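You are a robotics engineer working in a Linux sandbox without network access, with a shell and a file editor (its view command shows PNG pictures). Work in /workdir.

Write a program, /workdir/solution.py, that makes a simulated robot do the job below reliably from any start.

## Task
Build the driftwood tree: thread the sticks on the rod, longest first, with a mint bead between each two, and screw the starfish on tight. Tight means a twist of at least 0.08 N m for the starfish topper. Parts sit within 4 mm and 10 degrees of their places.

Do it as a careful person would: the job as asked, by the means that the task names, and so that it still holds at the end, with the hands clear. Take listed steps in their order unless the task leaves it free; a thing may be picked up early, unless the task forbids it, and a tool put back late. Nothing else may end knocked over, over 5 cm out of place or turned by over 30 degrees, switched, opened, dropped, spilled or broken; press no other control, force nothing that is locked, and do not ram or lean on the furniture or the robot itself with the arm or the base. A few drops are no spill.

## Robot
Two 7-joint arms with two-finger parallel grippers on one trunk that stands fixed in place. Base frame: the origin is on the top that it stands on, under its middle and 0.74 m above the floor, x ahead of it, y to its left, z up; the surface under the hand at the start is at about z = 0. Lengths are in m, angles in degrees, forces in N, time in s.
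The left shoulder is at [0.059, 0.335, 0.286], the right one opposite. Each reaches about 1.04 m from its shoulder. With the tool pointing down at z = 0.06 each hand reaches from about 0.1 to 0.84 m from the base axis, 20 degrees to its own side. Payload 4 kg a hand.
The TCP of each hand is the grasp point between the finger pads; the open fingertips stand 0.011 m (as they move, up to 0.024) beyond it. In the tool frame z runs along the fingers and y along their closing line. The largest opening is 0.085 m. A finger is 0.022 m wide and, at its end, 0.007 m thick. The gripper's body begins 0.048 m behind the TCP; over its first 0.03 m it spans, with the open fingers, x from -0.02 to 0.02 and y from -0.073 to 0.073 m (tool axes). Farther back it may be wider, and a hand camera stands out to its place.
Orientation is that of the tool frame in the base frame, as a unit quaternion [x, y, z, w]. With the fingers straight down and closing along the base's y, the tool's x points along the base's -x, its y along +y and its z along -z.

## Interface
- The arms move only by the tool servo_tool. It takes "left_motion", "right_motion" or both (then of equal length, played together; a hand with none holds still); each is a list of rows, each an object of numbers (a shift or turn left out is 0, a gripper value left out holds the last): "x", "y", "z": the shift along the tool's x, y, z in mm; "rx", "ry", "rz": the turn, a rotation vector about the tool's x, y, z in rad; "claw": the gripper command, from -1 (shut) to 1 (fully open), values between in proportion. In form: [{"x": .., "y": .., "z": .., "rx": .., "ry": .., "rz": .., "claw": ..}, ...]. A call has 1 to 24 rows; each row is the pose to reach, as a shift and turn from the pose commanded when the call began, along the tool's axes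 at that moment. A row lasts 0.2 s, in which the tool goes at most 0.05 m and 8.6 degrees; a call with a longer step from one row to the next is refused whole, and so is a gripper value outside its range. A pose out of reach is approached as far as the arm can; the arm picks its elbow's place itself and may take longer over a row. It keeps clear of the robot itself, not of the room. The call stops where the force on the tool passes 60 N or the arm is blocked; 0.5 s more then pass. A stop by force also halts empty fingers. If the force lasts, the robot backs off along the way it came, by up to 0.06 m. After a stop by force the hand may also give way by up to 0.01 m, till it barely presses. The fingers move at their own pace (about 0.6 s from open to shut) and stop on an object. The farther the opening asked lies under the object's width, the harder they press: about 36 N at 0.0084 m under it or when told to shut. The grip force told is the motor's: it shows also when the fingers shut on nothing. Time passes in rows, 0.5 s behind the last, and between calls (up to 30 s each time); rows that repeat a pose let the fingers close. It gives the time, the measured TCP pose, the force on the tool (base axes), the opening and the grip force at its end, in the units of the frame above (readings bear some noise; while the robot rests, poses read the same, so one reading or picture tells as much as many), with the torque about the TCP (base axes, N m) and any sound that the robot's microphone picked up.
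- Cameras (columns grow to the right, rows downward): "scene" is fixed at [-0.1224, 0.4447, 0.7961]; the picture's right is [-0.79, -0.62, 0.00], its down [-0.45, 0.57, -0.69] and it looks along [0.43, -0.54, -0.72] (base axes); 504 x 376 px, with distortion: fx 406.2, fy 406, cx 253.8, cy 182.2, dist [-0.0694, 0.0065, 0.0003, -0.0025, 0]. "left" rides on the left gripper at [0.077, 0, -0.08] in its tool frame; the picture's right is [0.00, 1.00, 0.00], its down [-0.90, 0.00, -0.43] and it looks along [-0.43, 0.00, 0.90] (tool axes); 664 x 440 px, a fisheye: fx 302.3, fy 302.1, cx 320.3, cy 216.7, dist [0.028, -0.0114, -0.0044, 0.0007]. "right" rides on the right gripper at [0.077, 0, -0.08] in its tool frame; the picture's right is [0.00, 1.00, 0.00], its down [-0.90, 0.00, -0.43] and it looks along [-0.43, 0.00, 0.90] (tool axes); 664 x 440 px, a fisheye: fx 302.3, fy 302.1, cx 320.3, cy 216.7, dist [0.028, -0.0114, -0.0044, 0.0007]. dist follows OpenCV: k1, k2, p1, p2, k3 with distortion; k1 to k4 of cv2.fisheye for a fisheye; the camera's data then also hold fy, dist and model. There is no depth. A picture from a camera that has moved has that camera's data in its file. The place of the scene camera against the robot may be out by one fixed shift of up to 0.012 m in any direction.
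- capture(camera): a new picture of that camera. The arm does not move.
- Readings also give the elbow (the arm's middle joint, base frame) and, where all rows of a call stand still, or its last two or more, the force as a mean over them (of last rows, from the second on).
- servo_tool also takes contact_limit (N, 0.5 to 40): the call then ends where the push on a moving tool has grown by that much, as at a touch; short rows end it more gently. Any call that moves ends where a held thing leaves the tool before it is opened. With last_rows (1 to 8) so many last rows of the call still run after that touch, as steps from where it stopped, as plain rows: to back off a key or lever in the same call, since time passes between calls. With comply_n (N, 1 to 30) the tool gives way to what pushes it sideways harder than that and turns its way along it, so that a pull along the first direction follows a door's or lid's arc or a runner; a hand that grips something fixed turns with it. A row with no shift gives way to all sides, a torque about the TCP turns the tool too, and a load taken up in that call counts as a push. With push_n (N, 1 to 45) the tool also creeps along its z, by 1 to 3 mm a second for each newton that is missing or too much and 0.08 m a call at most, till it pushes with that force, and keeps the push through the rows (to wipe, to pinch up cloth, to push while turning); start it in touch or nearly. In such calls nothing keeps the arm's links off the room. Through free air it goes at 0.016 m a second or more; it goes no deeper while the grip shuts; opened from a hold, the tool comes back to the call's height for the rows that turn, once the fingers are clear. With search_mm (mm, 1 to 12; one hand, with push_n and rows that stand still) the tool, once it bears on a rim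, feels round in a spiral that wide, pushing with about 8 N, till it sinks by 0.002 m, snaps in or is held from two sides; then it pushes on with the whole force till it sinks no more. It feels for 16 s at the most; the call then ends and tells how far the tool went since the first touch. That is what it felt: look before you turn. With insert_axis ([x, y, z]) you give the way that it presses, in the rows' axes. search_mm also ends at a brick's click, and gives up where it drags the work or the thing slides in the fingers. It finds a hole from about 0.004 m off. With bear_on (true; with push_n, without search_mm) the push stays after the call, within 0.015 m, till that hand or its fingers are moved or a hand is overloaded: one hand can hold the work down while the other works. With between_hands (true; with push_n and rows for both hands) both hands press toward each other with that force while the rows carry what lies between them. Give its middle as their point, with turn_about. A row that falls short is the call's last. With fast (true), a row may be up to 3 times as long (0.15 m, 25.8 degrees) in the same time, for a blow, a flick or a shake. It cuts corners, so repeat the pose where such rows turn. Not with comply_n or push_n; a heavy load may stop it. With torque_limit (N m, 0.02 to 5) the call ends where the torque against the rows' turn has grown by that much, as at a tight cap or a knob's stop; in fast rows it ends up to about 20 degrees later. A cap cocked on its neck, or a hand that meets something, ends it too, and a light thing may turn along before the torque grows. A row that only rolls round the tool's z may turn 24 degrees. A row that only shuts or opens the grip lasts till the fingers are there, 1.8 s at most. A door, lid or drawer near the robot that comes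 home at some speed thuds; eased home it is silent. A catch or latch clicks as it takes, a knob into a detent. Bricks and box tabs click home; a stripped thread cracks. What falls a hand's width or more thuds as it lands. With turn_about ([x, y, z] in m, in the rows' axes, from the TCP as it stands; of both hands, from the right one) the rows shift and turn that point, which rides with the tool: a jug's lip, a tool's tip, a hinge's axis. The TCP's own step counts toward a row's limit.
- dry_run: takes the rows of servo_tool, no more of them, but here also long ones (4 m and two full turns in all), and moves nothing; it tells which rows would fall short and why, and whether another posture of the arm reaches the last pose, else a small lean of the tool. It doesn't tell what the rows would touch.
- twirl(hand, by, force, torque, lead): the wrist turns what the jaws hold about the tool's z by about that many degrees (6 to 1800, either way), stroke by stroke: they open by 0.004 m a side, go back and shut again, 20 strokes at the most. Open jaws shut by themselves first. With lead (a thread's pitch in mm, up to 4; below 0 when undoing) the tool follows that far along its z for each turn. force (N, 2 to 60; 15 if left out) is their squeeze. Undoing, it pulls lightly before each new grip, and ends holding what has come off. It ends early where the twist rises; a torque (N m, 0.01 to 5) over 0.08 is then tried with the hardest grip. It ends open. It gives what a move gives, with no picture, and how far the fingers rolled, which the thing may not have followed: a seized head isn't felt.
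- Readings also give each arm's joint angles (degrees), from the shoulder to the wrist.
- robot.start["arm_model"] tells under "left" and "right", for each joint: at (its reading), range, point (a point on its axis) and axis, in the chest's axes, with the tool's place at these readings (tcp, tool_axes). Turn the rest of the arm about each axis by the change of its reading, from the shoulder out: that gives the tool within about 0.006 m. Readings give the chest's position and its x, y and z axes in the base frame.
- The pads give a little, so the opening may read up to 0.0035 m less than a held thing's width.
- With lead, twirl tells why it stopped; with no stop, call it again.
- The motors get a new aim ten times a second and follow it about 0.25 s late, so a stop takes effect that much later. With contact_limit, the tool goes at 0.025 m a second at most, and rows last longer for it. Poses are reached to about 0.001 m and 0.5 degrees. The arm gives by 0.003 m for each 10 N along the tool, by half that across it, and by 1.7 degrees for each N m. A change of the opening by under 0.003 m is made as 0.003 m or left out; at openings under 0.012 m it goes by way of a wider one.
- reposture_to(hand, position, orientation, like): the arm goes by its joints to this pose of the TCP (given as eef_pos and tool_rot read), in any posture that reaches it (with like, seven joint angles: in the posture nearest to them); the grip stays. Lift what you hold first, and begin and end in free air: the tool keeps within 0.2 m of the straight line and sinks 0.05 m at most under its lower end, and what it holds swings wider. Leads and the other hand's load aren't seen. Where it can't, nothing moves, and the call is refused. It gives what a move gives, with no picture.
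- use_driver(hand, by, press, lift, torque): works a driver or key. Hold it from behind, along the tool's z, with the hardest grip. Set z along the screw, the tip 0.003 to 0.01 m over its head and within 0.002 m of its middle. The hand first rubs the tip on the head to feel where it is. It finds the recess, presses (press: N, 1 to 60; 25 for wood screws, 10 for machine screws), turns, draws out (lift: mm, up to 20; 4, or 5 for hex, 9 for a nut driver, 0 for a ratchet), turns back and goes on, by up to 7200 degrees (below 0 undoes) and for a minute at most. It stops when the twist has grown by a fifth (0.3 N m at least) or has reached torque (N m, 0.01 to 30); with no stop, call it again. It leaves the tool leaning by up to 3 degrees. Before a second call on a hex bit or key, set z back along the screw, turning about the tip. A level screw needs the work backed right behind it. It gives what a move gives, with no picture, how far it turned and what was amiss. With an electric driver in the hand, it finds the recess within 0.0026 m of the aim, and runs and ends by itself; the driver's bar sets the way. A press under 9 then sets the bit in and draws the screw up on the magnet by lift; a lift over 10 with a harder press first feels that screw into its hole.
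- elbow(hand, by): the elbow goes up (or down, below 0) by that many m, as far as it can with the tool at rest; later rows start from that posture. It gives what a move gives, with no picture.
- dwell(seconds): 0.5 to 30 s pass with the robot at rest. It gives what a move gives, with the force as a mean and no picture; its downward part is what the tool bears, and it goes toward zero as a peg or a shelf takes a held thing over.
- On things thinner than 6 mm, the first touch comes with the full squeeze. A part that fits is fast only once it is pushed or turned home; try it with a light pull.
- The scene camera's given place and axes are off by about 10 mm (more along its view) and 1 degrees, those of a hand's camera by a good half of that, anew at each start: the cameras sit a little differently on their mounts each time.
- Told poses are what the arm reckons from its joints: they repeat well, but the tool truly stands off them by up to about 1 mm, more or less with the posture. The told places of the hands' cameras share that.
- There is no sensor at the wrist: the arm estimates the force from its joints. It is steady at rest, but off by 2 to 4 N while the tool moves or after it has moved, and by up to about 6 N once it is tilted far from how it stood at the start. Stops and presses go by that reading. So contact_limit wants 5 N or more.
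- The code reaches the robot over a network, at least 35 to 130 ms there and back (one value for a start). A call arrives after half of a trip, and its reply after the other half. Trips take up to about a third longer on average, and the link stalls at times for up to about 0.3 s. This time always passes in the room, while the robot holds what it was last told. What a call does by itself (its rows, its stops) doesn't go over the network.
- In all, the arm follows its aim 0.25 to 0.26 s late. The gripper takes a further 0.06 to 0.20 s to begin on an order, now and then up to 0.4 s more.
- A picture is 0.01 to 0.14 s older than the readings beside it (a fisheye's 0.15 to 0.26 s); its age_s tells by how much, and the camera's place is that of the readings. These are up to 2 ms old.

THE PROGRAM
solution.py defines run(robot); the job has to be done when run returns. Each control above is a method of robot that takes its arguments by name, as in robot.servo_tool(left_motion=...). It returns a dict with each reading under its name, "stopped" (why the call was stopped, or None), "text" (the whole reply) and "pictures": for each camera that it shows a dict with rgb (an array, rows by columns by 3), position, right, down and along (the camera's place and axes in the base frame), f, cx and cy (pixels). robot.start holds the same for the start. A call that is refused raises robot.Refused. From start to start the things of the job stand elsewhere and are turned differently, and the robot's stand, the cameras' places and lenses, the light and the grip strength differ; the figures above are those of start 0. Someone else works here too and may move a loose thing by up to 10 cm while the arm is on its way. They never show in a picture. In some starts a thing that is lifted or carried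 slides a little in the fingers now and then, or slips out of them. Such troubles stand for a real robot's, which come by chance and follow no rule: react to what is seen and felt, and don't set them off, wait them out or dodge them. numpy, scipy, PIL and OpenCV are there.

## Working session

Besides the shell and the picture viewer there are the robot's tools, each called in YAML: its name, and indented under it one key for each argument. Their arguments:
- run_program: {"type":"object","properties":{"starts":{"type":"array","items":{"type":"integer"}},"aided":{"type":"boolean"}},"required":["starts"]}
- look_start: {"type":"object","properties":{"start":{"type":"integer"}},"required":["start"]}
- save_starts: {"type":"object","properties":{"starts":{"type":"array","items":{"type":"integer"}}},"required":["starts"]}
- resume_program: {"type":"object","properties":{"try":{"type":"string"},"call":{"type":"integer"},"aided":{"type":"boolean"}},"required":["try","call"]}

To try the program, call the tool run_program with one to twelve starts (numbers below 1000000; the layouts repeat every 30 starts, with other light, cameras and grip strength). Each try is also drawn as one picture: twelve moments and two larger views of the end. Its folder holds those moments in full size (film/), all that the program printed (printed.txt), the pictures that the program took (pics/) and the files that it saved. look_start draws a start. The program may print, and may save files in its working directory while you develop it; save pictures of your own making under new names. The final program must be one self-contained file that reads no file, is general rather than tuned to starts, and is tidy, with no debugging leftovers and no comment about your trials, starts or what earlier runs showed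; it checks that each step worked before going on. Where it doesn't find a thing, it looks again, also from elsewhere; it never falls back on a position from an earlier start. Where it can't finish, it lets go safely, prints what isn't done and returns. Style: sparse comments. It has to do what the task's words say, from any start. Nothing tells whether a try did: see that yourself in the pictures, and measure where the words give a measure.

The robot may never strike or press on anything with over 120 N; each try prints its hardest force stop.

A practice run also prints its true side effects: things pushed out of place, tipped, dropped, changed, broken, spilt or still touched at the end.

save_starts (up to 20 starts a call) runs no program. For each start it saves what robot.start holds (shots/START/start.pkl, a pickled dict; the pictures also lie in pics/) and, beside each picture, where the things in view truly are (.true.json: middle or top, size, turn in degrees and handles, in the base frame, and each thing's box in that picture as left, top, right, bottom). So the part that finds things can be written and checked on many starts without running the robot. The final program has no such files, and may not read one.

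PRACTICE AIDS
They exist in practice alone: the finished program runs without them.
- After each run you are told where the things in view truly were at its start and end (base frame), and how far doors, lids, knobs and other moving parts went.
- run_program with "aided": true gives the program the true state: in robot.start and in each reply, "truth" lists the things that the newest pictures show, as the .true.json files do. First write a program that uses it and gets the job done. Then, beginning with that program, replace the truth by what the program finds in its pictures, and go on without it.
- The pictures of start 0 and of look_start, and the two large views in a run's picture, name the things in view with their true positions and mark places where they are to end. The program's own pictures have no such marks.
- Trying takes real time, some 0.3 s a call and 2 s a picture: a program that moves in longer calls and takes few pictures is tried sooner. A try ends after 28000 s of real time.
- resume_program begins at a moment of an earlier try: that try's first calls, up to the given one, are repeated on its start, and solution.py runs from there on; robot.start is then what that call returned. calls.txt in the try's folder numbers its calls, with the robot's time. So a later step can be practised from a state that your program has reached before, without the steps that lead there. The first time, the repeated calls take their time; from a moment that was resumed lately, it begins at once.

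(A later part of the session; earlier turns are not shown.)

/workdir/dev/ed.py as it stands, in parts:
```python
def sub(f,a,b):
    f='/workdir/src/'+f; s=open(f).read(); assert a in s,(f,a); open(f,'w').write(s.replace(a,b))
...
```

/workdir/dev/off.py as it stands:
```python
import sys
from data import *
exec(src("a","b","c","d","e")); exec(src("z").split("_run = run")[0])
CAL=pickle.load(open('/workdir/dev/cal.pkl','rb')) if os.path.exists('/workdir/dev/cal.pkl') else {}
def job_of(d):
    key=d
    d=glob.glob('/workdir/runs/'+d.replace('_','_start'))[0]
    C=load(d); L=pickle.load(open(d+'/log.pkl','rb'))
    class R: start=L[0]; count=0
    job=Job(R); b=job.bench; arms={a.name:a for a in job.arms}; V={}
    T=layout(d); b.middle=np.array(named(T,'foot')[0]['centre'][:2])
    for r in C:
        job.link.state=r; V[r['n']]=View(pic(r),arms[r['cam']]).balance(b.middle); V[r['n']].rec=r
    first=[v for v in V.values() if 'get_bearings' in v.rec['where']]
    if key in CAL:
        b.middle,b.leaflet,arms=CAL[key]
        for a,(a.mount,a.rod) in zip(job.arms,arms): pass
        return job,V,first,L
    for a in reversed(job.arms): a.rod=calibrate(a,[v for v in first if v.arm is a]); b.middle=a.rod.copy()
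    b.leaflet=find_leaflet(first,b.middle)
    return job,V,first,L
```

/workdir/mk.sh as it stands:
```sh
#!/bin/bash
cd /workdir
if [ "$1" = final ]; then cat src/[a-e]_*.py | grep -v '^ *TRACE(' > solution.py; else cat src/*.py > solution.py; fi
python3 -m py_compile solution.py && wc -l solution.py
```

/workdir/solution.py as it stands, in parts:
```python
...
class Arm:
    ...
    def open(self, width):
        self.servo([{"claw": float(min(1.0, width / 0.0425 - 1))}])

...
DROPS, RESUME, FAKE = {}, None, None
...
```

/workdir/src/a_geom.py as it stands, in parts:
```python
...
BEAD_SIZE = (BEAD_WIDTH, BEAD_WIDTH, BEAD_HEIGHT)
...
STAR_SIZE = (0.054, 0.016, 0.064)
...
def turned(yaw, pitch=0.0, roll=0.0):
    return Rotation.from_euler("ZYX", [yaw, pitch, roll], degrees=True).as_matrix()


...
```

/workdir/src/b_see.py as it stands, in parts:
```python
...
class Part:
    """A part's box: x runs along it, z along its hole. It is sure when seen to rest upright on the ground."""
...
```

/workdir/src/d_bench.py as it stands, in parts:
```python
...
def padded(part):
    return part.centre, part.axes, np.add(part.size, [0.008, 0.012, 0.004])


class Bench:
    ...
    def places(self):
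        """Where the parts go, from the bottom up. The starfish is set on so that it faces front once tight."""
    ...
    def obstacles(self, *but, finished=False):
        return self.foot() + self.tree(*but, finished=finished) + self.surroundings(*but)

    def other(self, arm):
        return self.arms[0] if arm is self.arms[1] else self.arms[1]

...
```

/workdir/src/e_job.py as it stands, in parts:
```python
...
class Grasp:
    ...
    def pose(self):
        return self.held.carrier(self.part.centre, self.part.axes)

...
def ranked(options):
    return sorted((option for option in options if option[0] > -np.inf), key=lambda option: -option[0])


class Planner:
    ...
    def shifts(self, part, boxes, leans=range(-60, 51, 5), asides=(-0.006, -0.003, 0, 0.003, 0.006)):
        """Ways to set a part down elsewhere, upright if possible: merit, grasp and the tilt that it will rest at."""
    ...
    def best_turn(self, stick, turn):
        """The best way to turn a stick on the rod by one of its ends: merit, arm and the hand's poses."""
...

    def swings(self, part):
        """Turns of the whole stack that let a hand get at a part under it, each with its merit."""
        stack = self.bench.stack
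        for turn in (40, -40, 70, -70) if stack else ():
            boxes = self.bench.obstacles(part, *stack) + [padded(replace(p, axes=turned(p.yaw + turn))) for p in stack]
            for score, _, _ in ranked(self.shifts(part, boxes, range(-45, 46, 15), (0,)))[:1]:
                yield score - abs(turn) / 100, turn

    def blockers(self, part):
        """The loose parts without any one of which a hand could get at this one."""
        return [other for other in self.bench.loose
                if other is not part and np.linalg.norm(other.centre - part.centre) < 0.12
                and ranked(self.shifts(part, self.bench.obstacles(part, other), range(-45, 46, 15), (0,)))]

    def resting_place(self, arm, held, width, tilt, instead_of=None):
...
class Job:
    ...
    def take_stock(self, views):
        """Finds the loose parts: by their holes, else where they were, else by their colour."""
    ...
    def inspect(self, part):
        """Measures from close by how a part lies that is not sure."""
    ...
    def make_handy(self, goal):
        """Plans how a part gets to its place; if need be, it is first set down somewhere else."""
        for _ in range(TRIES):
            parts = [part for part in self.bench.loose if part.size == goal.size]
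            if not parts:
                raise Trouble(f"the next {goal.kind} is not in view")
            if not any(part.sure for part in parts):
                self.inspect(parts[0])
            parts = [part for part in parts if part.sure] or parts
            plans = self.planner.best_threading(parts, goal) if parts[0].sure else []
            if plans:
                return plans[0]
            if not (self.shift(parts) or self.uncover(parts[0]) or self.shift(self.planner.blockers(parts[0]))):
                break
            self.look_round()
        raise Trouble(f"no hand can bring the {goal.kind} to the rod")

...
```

View /workdir/runs/041_start152/film.png

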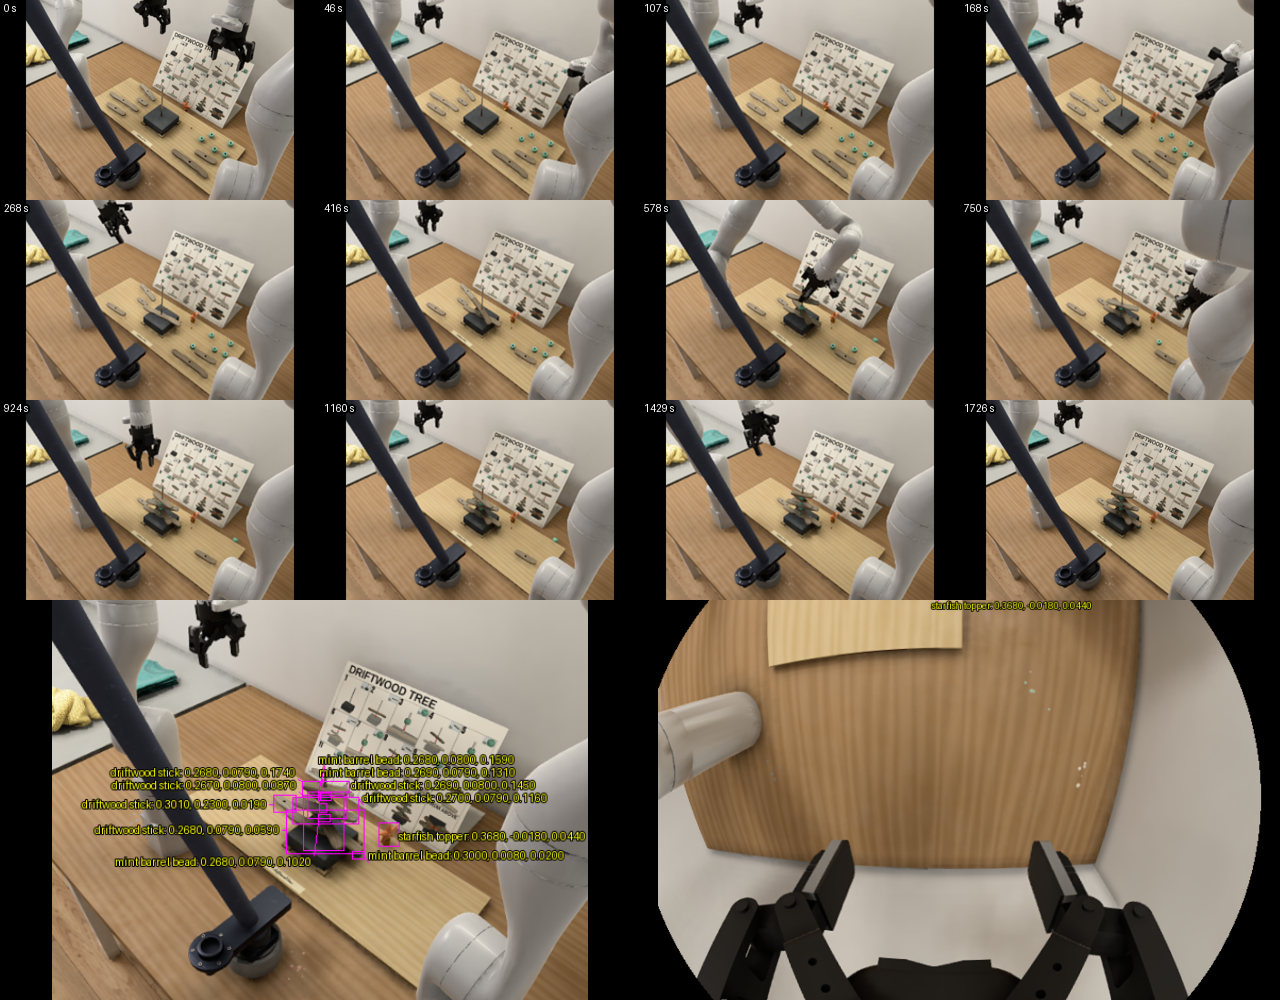

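```bash
cd /workdir; grep -n -E "TROUBLE|RESCUE|TURN|PLAN|stock|DROP|KNOCK" runs/041_start152/out.txt | head -70; cat dev/both.txt
```

```text
3:  #43 stock bea22(39,-185) bea22(84,-203) bea22(31,-252) bea22(39,-294) bea22(99,-283) sta54(139,-26) sti65(32,149) sti90(-19,-243) sti115(-84,199) sti140(101,180) sti165(-80,-214) sti190(-24,214)
4:  #43 RESCUE starfish 0.054 right [177.  -5.   0.] 0.054 tilt (0, 0)
11:  #100 stock bea22(38,-185) bea22(84,-202) bea22(31,-251) bea22(39,-294) bea22(99,-283) sta54(99,-98) sti65(33,150) sti90(-19,-243) sti115(-85,200) sti140(100,181) sti165(-80,-214) sti190(-24,215)
12:  #100 PLAN 0 stick left [93. 36. 98.] 171.3
22:  #121 PLAN 1 bead right [150.  36. 150.] 225.9
24:  #137 TROUBLE the bead is not between the fingers
28:  #163 stock bea22(84,-202) bea22(30,-251) bea22(-15,-180) bea22(38,-294) bea22(100,-283) sta54(99,-98) sti65(32,149) sti90(-20,-243) sti115(-84,199) sti140(100,180) sti165(-80,-214)
29:  #163 PLAN 1 bead right [105.  36. 105.] 287.4
36:  #184 PLAN 2 stick left [90. 36. 66.] 338.9
46:  #214 PLAN 3 bead right [90. 36. 90.] 404.2
50:  #235 DROP ['bring_to_rod', 'travel', 'follow']
51:  #235 TROUBLE the bead slipped out of the fingers
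56:  #262 stock bea22(-14,-180) bea22(31,-251) bea22(38,-294) bea22(138,-286,T165) sta54(99,-98) sti65(32,149) sti90(-19,-244) sti115(-84,200) sti140(100,181)
57:  #262 PLAN 3 bead right [105.  40. 105.] 472.5
64:  #285 PLAN 4 stick left [-108.   26.  110.] 526.9
74:  #314 PLAN 5 bead right [165.  26. 165.] 585.3
78:  #335 DROP ['bring_to_rod', 'travel', 'follow']
79:  #335 TROUBLE the bead slipped out of the fingers
83:  #363 stock bea22(-14,-180) bea22(31,-72) bea22(143,-286) sta54(99,-98) sti65(32,150) sti90(-20,-243) sti115(-85,200)
84:  #363 PLAN 5 bead left [75. 26. 90.] 651.0
89:  #380 TROUBLE the bead slipped out of the fingers
94:  #412 stock bea22(19,-186) bea22(31,-72) bea22(138,-286,T128) sta54(99,-98) sti65(32,150) sti90(-19,-243) sti115(-84,200)
95:  #412 PLAN 5 bead right [-180.   26.  165.] 731.5
102:  #435 RESCUE stick 0.115 right [-87.  -0.   0.] 0.025 tilt (0, 0)
110:  #477 stock bea22(31,-73) bea22(138,-286,T41) sta54(100,-98) sti65(33,150) sti90(-19,-243) sti115(-40,261)
111:  #477 PLAN 6 stick left [-151.   26. -100.] 856.0
121:  #501 TROUBLE no hand can bring the bead to the rod
126:  #534 stock bea22(31,-73) bea22(138,-285,T45) sta54(99,-98) sti65(32,150) sti90(-19,-243)
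127:  #534 TROUBLE no hand can bring the bead to the rod
132:  #562 stock bea22(31,-73) bea22(138,-286,T41) sta54(99,-98) sti65(33,149) sti90(-19,-243)
133:  #562 TROUBLE no hand can bring the bead to the rod
138:  #585 stock bea22(31,-73) bea22(138,-286,T30) sta54(100,-98) sti65(32,150) sti90(-20,-243)
139:  #585 TROUBLE no hand can bring the bead to the rod
144:  #609 stock bea22(31,-73) bea22(138,-286,T130) sta54(99,-98) sti65(32,149) sti90(-19,-243)
145:  #609 TROUBLE no hand can bring the bead to the rod
149:  #634 stock bea22(31,-73) bea22(143,-286) sta54(99,-98) sti65(32,149) sti90(-20,-243)
150:  #634 RESCUE bead 0.022 right [-180.   -0.    0.] 0.022 tilt (0, 0)
157:  #679 stock bea22(31,-72) bea22(99,-198) sta54(99,-98) sti65(32,149) sti90(-19,-243)
158:  #679 PLAN 7 bead right [105.  26. 105.] 1267.0
165:  #703 PLAN 8 stick right [-85.  12. -62.] 1320.1
172:  #724 TROUBLE no hand can bring the bead to the rod
176:  #749 stock bea22(31,-73) sta54(100,-98) sti65(32,150)
177:  #749 TROUBLE no hand can bring the bead to the rod
181:  #776 stock bea22(31,-73) sta54(99,-98) sti65(32,150)
182:  #776 TROUBLE no hand can bring the bead to the rod
186:  #804 stock bea22(31,-73) sta54(99,-98) sti65(32,149)
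187:  #804 TROUBLE no hand can bring the bead to the rod
191:  #830 stock bea22(31,-72) sta54(100,-98) sti65(32,150)
192:  #830 TROUBLE no hand can bring the bead to the rod
196:  #854 stock bea22(31,-72) sta54(99,-98) sti65(32,149)
197:  #854 TROUBLE no hand can bring the bead to the rod
201:  #880 stock bea22(31,-72) sta54(99,-98) sti65(32,149)
202:  #880 TROUBLE no hand can bring the bead to the rod
206:  #905 stock bea22(31,-73) sta54(99,-98) sti65(32,150)
207:  #905 TROUBLE no hand can bring the bead to the rod

def FAKE(job):
    rng = np.random.default_rng(int(1e4 * job.link.state["left_eef_pos"][0]))
    for k in rng.choice(11, 3, replace=False):
        DROPS[int(k)] = [int(rng.choice([0, 0, 0, 1, 2, 3])), float(rng.uniform(0.05, 0.8)), rng.random() < 0.5]
    if rng.random() < 0.7: DROPS[11] = [0, float(rng.uniform(0.05, 0.5)), True]
    knocks = [(int(rng.integers(6)), float(rng.choice([-1, 1]) * rng.choice([9, 12, 25])))]
    print(DROPS, knocks)
    orig = job.top_off
    def top():
        if knocks:
            i, turn = knocks.pop(); job.turn_stick(job.bench.stack[2 * i], turn)
        return orig()
    job.top_off = top
```

```bash
cd /workdir/dev; cat t20.py; cat > t27.py <<'E'
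from off import *
import io,contextlib
with contextlib.redirect_stdout(io.StringIO()):
    job,V,first,L=job_of('041_152'); b=job.bench; P=job.planner; job.take_stock(first)
print(b.middle,b.leaflet[0],b.leaflet[2])
b.stack=b.places[:9]
m=b.middle
bead=Part('bead',np.r_[m+[0.031,-0.0725],0.02],np.eye(3),BEAD_SIZE)
star=Part('starfish',np.r_[m+[0.099,-0.098],0.044],turned(165),STAR_SIZE)
st=[p for p in b.loose if p.size[0]==0.065][0]
b.loose=[bead,star,st]
def opts(boxes,leans=range(-60,51,15),asides=(0,)):
    o=ranked(P.shifts(bead,boxes,leans,asides)); return len(o),[(round(s,2),g.arm.name[0],round(g.pose[3]),round(g.pose[4])) for s,g,_ in o[:4]]
print('all',opts(b.obstacles(bead)))
print('no tree',opts(b.obstacles(bead,*b.stack)))
print('no tree no star',opts(b.obstacles(bead,star,*b.stack)))
print('no star',opts(b.obstacles(bead,star)))
for turn in (40,-40,70,-70,90):
    sw=[padded(replace(p, axes=turned(p.yaw + turn))) for p in b.stack]
    print(turn,opts(b.obstacles(bead,*b.stack)+sw),opts(b.obstacles(bead,star,*b.stack)+sw),len(P.best_turn(b.stack[0],turn)))
E
timeout 500 python3 t27.py
```

```text
from off import *
# reachability of a part beside the foot under the branches
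job,V,first,L=job_of('029_107'); b=job.bench; lf=b.leaflet; m0=b.middle.copy(); P=job.planner
job.link.state=L[-1]
b.middle=np.array(eval(sys.argv[1])); b.leaflet=(lf[0]+np.r_[b.middle-m0,0],*lf[1:])
n=int(sys.argv[2]); yaw=float(sys.argv[3]); b.stack=b.places[:n]; g=b.places[n]
for y in eval(sys.argv[4]):
    row=[]; t0=time.time()
    for x in (-60,-30,0,30,60):
        p=replace(g,centre=np.r_[b.middle+np.array([x,y])/1000,BOARD_TOP+g.size[2]/2],axes=turned(yaw)); b.loose=[p]
        if P.best_threading([p],g): row.append('T'); continue
        s=P.best_shift([p])
        pre=''
        if not s:
            ts=[t for _,t in ranked(P.swings(p)) if P.best_turn(b.stack[0],t)]
            if ts:
                pre='S%d'%ts[0]
                for q in b.stack: q.axes=turned(q.yaw+ts[0])
                if P.best_threading([p],g): row.append(pre+'T'); b.stack=b.places[:n]; continue
                s=P.best_shift([p]); b.stack=b.places[:n]
        row.append(pre+'NONE' if not s else '%s%s%d/%d'%(pre,s[0].arm.name[0],round(s[0].pose[3]),round(s[0].pose[4])))
    print(sys.argv[1:4],y,*['%-14s'%r for r in row],'%.0fs'%(time.time()-t0),flush=True)
[0.27 0.08] [0.52 0.08 0.12] (0.04, np.float64(0.44999999999999996), 0.3)
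all (0, [])
no tree (0, [])
no tree no star (0, [])
no star (0, [])
40 (0, []) (0, []) 0
-40 (0, []) (0, []) 1
70 (0, []) (0, []) 0
-70 (0, []) (0, []) 1
90 (0, []) (0, []) 0
```

```bash
cd /workdir/dev; sed -i 's/asides=(0,)/asides=(-0.006,0,0.006)/' t27.py; timeout 550 python3 t27.py; ls ../runs/041_start152/pics | tail -20
```

```text
[0.27 0.08] [0.52 0.08 0.12] (0.04, np.float64(0.44999999999999996), 0.3)
all (0, [])
no tree (0, [])
no tree no star (4, [(np.float64(3.1), 'l', 90, 0), (np.float64(2.25), 'l', 90, 15), (np.float64(2.03), 'r', 90, 15), (np.float64(2.03), 'r', -90, -15)])
no star (0, [])
40 (0, []) (0, []) 0
-40 (0, []) (0, []) 1
70 (0, []) (0, []) 0
-70 (0, []) (2, [(np.float64(2.25), 'l', 90, 15), (np.float64(2.03), 'r', 90, 15)]) 1
90 (0, []) (2, [(np.float64(2.25), 'l', 90, 15), (np.float64(2.03), 'r', 90, 15)]) 0
934_left.json
934_left.png
938_right.json
938_right.png
942_right.json
942_right.png
945_right.json
945_right.png
950_left.json
950_left.png
953_left.json
953_left.png
957_left.json
957_left.png
963_right.json
963_right.png
966_right.json
966_right.png
971_right.json
971_right.png
```

```bash
cd /workdir; cp -r src src_v7; cd dev; cat ed.py; cat resume.py; cat > /tmp/e.py <<'E'
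from ed import *
sub(E,'''    def swings(self, part):
''','''    def access(self, part, boxes):
        """A rough measure of how well a hand can get at a part; minus infinity if none can."""
        options = self.shifts(part, boxes, range(-45, 46, 15), (-0.006, 0, 0.006))
        return max((score for score, _, _ in options), default=-np.inf)

    def swings(self, part):
''')
sub(E,'''            for score, _, _ in ranked(self.shifts(part, boxes, range(-45, 46, 15), (0,)))[:1]:
                yield score - abs(turn) / 100, turn
''','''            yield self.access(part, boxes) - abs(turn) / 100, turn

    def within_reach(self, part, *without):
        return self.access(part, self.bench.obstacles(part, *without)) > -np.inf
''')
sub(E,'''        """The loose parts without any one of which a hand could get at this one."""
        return [other for other in self.bench.loose
                if other is not part and np.linalg.norm(other.centre - part.centre) < 0.12
                and ranked(self.shifts(part, self.bench.obstacles(part, other), range(-45, 46, 15), (0,)))]
''','''        """The loose parts without any one of which a hand could get at this one, if need be after a swing."""
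        near = [other for other in self.bench.loose if 0 < np.linalg.norm(other.centre - part.centre) < 0.12]
        return ([other for other in near if self.within_reach(part, other)]
                or [other for other in near if self.within_reach(part, other, *self.bench.stack)])
''')
sub(E,'''            if not any(part.sure for part in parts):
                self.inspect(parts[0])
''','''            unsure = [part for part in parts if not part.sure]
            if unsure and not any(part.sure and self.planner.within_reach(part) for part in parts):
                parts = unsure[:1]
                self.inspect(parts[0])
''')
E
PYTHONPATH=. python3 /tmp/e.py; cd ..; diff -r src src_v7; grep -n "" runs/041_start152/calls.txt | sed -n '495,503p;718,726p'
```

```text
def sub(f,a,b):
    f='/workdir/src/'+f; s=open(f).read(); assert a in s,(f,a); open(f,'w').write(s.replace(a,b))
def rep(f,a,b,new):
    f='/workdir/src/'+f; s=open(f).read(); i=s.index(a); open(f,'w').write(s[:i]+new+(s[s.index(b,i+1):] if b else ''))
A,B,C,D,E,Z='a_geom.py','b_see.py','c_arm.py','d_bench.py','e_job.py','z_debug.py'
from off import *
# resume.py 019_63 built  -> appends the calibration of that run to solution.py
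job,V,first,L=job_of(sys.argv[1]); b=job.bench
open('/workdir/solution.py','a').write('\nRESUME = %r\n'%pickle.dumps((b.middle,b.leaflet,int(sys.argv[2]),[(a.mount,a.rod,a.board_tone) for a in job.arms])))
diff -r src/e_job.py src_v7/e_job.py
193,197d192
<     def access(self, part, boxes):
<         """A rough measure of how well a hand can get at a part; minus infinity if none can."""
<         options = self.shifts(part, boxes, range(-45, 46, 15), (-0.006, 0, 0.006))
<         return max((score for score, _, _ in options), default=-np.inf)
< 
203,206c198,199
<             yield self.access(part, boxes) - abs(turn) / 100, turn
< 
<     def within_reach(self, part, *without):
<         return self.access(part, self.bench.obstacles(part, *without)) > -np.inf
---
>             for score, _, _ in ranked(self.shifts(part, boxes, range(-45, 46, 15), (0,)))[:1]:
>                 yield score - abs(turn) / 100, turn
209,212c202,205
<         """The loose parts without any one of which a hand could get at this one, if need be after a swing."""
<         near = [other for other in self.bench.loose if 0 < np.linalg.norm(other.centre - part.centre) < 0.12]
<         return ([other for other in near if self.within_reach(part, other)]
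<                 or [other for other in near if self.within_reach(part, other, *self.bench.stack)])
---
>         """The loose parts without any one of which a hand could get at this one."""
>         return [other for other in self.bench.loose
>                 if other is not part and np.linalg.norm(other.centre - part.centre) < 0.12
>                 and ranked(self.shifts(part, self.bench.obstacles(part, other), range(-45, 46, 15), (0,)))]
461,463c454
<             unsure = [part for part in parts if not part.sure]
<             if unsure and not any(part.sure and self.planner.within_reach(part) for part in parts):
<                 parts = unsure[:1]
---
>             if not any(part.sure for part in parts):
495:495 895.4 s servo_tool
496:496 897.0 s servo_tool
497:497 898.8 s servo_tool
498:498 910.5 s servo_tool
499:499 912.2 s servo_tool
500:500 913.4 s servo_tool
501:501 915.5 s servo_tool
502:502 924.4 s servo_tool
503:503 925.9 s reposture_to
718:718 1344.8 s servo_tool
719:719 1346.4 s servo_tool
720:720 1350.0 s servo_tool
721:721 1351.8 s servo_tool
722:722 1355.2 s servo_tool
723:723 1356.3 s servo_tool
724:724 1357.5 s servo_tool
725:725 1367.2 s reposture_to
726:726 1368.5 s servo_tool
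```

```bash
cd /workdir; ./mk.sh; cd dev; timeout 400 python3 resume.py 041_152 7 | tail -3; cd ..; cat src/z_debug.py | tail -40
```

```text
1772 solution.py
        print("  #%d fan" % spy.count, [round(wrap(s.yaw - 90 - f, 180)) for s, f in zip(b.stack[::2], FAN)], "true", true); return
    if arm and part is None:
        if arm.load is None: return
        part = arm.load.in_room(arm.pose)
    if what == "stock":
        print("  #%d stock" % spy.count, " ".join("%s%d(%d,%d%s)" % (p.kind[:3], p.size[0] * 1000, *(p.centre[:2] - job.bench.middle) * 1000, "" if p.sure else ",T%d" % np.degrees(np.arccos(p.axes[2, 2]))) for p in sorted(job.bench.loose, key=lambda p: p.size[0])))
        return
    T = [t for t in spy.log[-1].get("truth", []) if part.kind in t["name"]]
    feet = [t for t in spy.everything if "foot" in t["name"]]
    if not T or not feet:
        return
    t = min(T, key=lambda t: np.linalg.norm(t["centre"] - part.centre))
    e = (t["centre"] - part.centre + np.r_[arm.rod - feet[0]["centre"][:2], 0]) @ turned(arm.pose[3])
    print("  #%d %s: true-est" % (spy.count, what), np.round(e * 1000, 1), "yaw", "-" if part.kind == "bead" else round(wrap(t["yaw"] - part.yaw, 180)), "tilt", t["tilt"])
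def setup(job):
    if RESUME:
        def bearings():
            b = job.bench; b.middle, b.leaflet, n, arms = pickle.loads(RESUME); b.stack = b.places[:n]
            for a, (a.mount, a.rod, a.board_tone) in zip(job.arms, arms): pass
            job.look_round()
        job.get_bearings = bearings
    if FAKE: FAKE(job)
_run = run
def run(robot):
    np.set_printoptions(suppress=True, linewidth=200)
    spy = Spy(robot)
    import io, contextlib
    buf = io.StringIO()
    try:
        with contextlib.redirect_stdout(buf):
            try:
                spy.job = job = Job(spy)
                setup(job)
                job.run()
            except Exception:
                print("CRASH", traceback.format_exc())
    finally:
        pickle.dump(spy.log, open("log.pkl", "wb"))
        open("out.txt", "w").write(buf.getvalue())
        print("\n".join(l[:150] for l in buf.getvalue().split("\n")[-3:]))
```

```bash
cd /workdir; tail -c 300 solution.py; echo; grep -c "^RESUME" solution.py; ls runs | tail -4
```

```text
/\xc4\x9e\x8e\\c\xbf\x94t\x94bh\x02h\x05K\x00\x85\x94h\x07\x87\x94R\x94(K\x01K\x02\x85\x94h\x0f\x89C\x10\xe6\x82\x97E\x93"\xd1?\xb2\xbd\xc4\x86;\x00\xb4?\x94t\x94bh\x02h\x05K\x00\x85\x94h\x07\x87\x94R\x94(K\x01K\x03\x85\x94h:\x89C\x0c\x10\xc6\xa3@\x94\xfa\x17>\xdb-\x9e\xbe\x94t\x94b\x87\x94et\x94.'

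1
041_start153
041_start156
041_start161
041_start164
```

```bash
cd /workdir; grep -n "RESUME" solution.py | cut -c1-100; grep -n "def FAKE" solution.py
```

```text
1723:DROPS, RESUME, FAKE = {}, None, None
1748:    if RESUME:
1750:            b = job.bench; b.middle, b.leaflet, n, arms = pickle.loads(RESUME); b.stack = b.pla
1774:RESUME = b'\x80\x04\x95\xe6\x02\x00\x00\x00\x00\x00\x00(\x8c\x16numpy._core.multiarray\x94\x8c\
```

resume_program:
  try: "041_start152"
  call: 501
  aided: true

```text
start 152: the program ran to its end; ended at 2713 s after 914 calls; force stops 0; side effects: none; picture: runs/042_start152/film.png
truly, at the start (base frame, m): driftwood stick middle [0.243, 0.295, 0.019], turned -88.0 degrees; mint barrel bead middle [0.308, -0.105, 0.02], turned -90.0 degrees; driftwood stick middle [0.187, -0.135, 0.019], turned -92.0 degrees; mint barrel bead middle [0.3, -0.172, 0.02], turned -142.0 degrees; driftwood stick middle [0.368, 0.261, 0.019], turned 72.0 degrees; mint barrel bead middle [0.308, -0.215, 0.02], turned -90.0 degrees; driftwood stick middle [0.183, 0.28, 0.019], turned -87.0 degrees; mint barrel bead middle [0.353, -0.123, 0.02], turned 102.0 degrees; driftwood stick middle [0.249, -0.164, 0.019], turned -86.0 degrees; mint barrel bead middle [0.369, -0.204, 0.02], turned 31.0 degrees; driftwood stick middle [0.301, 0.23, 0.019], turned -93.0 degrees; starfish topper middle [0.408, 0.054, 0.032], turned 87.0 degrees; driftwood tree leaflet middle [0.528, 0.08, 0.133], turned -90.0 degrees; slate tree foot middle [0.268, 0.08, 0.115], turned -90.0 degrees; driftwood project board middle [0.268, 0.08, 0.011], turned -90.0 degrees
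truly, at the end (base frame, m): driftwood stick middle [0.268, 0.079, 0.059], turned -81.0 degrees; mint barrel bead middle [0.269, 0.079, 0.131], turned -132.0 degrees; driftwood stick middle [0.267, 0.08, 0.087], turned -116.0 degrees; mint barrel bead middle [0.268, 0.08, 0.189], turned 14.0 degrees; driftwood stick middle [0.27, 0.079, 0.116], turned -73.0 degrees; mint barrel bead middle [0.268, 0.079, 0.102], turned -92.0 degrees; driftwood stick middle [0.269, 0.079, 0.145], turned -102.0 degrees; driftwood stick middle [0.267, 0.08, 0.174], turned -64.0 degrees; mint barrel bead middle [0.269, 0.08, 0.16], turned -133.0 degrees; driftwood stick middle [0.268, 0.08, 0.203], turned -95.0 degrees; starfish topper middle [0.268, 0.079, 0.242], turned -87.0 degrees
  #909 stroke last 4.985451699665191 None 0.49 [(0.242, -87.0)]
The tree is built and the starfish is tight.
```

```bash
cd /workdir; grep -E "TROUBLE|RESCUE|TURN|PLAN|stock|fan" runs/042_start152/out.txt | cut -c1-150; ./mk.sh final; cp solution.py final_v4.py; cp -r src src_v8; awk 'length>120' solution.py; grep -n -E "TRACE|truth|pickle|open\(\"" solution.py; python3 -m pyflakes solution.py 2>&1 | head; python3 - <<'E'
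import ast,re,collections
s=open('/workdir/solution.py').read(); t=ast.parse(s)
names=set()
for n in ast.walk(t):
    if isinstance(n,(ast.FunctionDef,ast.ClassDef)): names.add(n.name)
for n in t.body:
    if isinstance(n,ast.Assign):
        for x in ast.walk(n.targets[0]):
            if isinstance(x,ast.Name): names.add(x.id)
    if isinstance(n,(ast.Import,ast.ImportFrom)):
        for a in n.names: names.add(a.asname or a.name)
print([n for n in names if len(re.findall(r'\b'+n+r'\b',s))<2])
E
```

```text
  #33 fan [0, 0, 0, 0] true [-1, 0, -1, 0]
  #33 stock bea22(31,-73) bea22(138,-286,T36) sta54(99,-98) sti65(32,150) sti90(-19,-244)
  #54 RESCUE bead 0.022 right [160.  30.   0.] 0.022 tilt (0, 0)
  #96 fan [0, 0, 0, 0] true [-1, 0, -1, 0]
  #96 stock bea22(102,-180) bea22(31,-73) sta54(99,-98) sti65(32,150) sti90(-19,-243)
  #96 PLAN 7 bead right [105.  26. 105.] 1072.9
  #117 PLAN 8 stick right [-85.  12. -62.] 1120.5
  #138 RESCUE starfish 0.054 right [165.  -0.   0.] 0.016 tilt (0, 0)
  #181 fan [2, 0, 0, 2, -4] true [-1, 0, -1, 0, -2]
  #181 stock bea22(31,-73) sta54(79,-219) sti65(32,149)
  #181 TURN right [250. 177.  75. 280.  15.   0.] -70
  #222 fan [-66, -64, -66, -64, -64] true [-68, -68, -68, -68, -69]
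  #222 stock bea22(31,-73) sta54(79,-219) sti65(32,149)
  #222 RESCUE bead 0.022 left [90.  5.  0.] 0.022 tilt (0, 0)
  #224 TROUBLE the left hand has no clear way
  #250 fan [-66, -64, -66, -64, -66] true [-68, -68, -68, -68, -69]
  #250 stock bea22(31,-72) sta54(79,-219) sti65(33,150)
  #250 TURN right [351. 132.  75. 212.  15.   0.] 65.99999999999997
  #291 fan [2, 2, 2, 2, -2] true [1, 1, 1, 2, 0]
  #291 TURN right [250. 177.  75. 280.  15.   0.] -70
  #328 fan [-66, -64, -68, -68, -64] true [-68, -68, -69, -68, -70]
  #328 stock bea22(31,-73) sta54(79,-219) sti65(33,149)
  #328 RESCUE bead 0.022 left [90.  5.  0.] 0.022 tilt (0, 0)
  #331 TROUBLE the left hand has no clear way
  #356 fan [-66, -68, -66, -64, -66] true [-68, -68, -69, -68, -70]
  #356 stock bea22(31,-73) sta54(78,-219) sti65(32,149)
  #356 TURN right [351. 132.  75. 212.  15.   0.] 65.99999999999997
  #394 fan [2, 2, 2, 2, -2] true [2, 1, 1, 2, 0]
  #394 TURN right [250. 177.  75. 280.  15.   0.] -70
  #435 fan [-66, -66, -68, -64, -64] true [-68, -68, -69, -68, -70]
  #435 stock bea22(31,-73) sta54(79,-219) sti65(33,149)
  #435 RESCUE bead 0.022 left [90.  5.  0.] 0.022 tilt (0, 0)
  #439 TROUBLE the left hand has no clear way
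  #460 fan [-66, -64, -66, -62, -62] true [-68, -68, -69, -68, -70]
  #460 stock bea22(31,-73) sta54(79,-219) sti65(32,149)
  #460 TURN right [351. 132.  75. 212.  15.   0.] 65.99999999999997
  #498 fan [2, 0, 0, 0, -4] true [1, 0, -1, 0, -1]
  #498 TURN right [250. 177.  75. 280.  15.   0.] -70
  #534 fan [-66, -68, -68, -64, -64] true [-68, -69, -70, -69, -71]
  #534 stock bea22(30,-73) sta54(78,-219) sti65(33,149)
  #534 RESCUE bead 0.022 left [90.  5.  0.] 0.022 tilt (0, 0)
  #539 TROUBLE the left hand has no clear way
  #562 fan [-66, -66, -66, -64, -66] true [-68, -69, -70, -69, -71]
  #562 stock bea22(31,-73) sta54(79,-219) sti65(32,149)
  #562 TURN right [351. 132.  75. 212.  15.   0.] 65.99999999999997
  #601 fan [2, 0, 0, 0, -4] true [1, -1, -2, -1, -2]
  #601 TURN right [250. 177.  75. 280.  15.   0.] -70
  #641 fan [-66, -68, -68, -66, -70] true [-67, -70, -71, -70, -72]
  #641 stock bea22(31,-73) sta54(79,-219) sti65(33,149)
  #641 RESCUE bead 0.022 left [90.  5.  0.] 0.022 tilt (0, 0)
  #685 fan [-66, -70, -68, -68, -66] true [-67, -70, -71, -70, -72]
  #685 stock bea22(78,260) sta54(79,-219) sti65(32,149)
  #685 PLAN 9 bead left [105.  12. 105.] 2242.0
  #705 TURN right [351. 132.  75. 212.  15.   0.] 65.99999999999997
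  #749 fan [2, -2, -2, 0, -6] true [1, -3, -3, -2, -4]
  #749 PLAN 10 stick right [-94.  12. -96.] 2358.5
  #795 fan [2, -2, -2, 0, -8, 0] true [1, -3, -3, -2, -4, -1]
  #795 TURN right [283.  36. 189. 290. -30.   0.] 8.0
  #837 fan [2, -2, -2, 0, -6, 4] true [1, -2, -3, -1, -1, 2]
  #837 PLAN 11 starfish right [-158.   -0.  163.] 2495.9
1661 solution.py
python3.13: No module named pyflakes
[]
```

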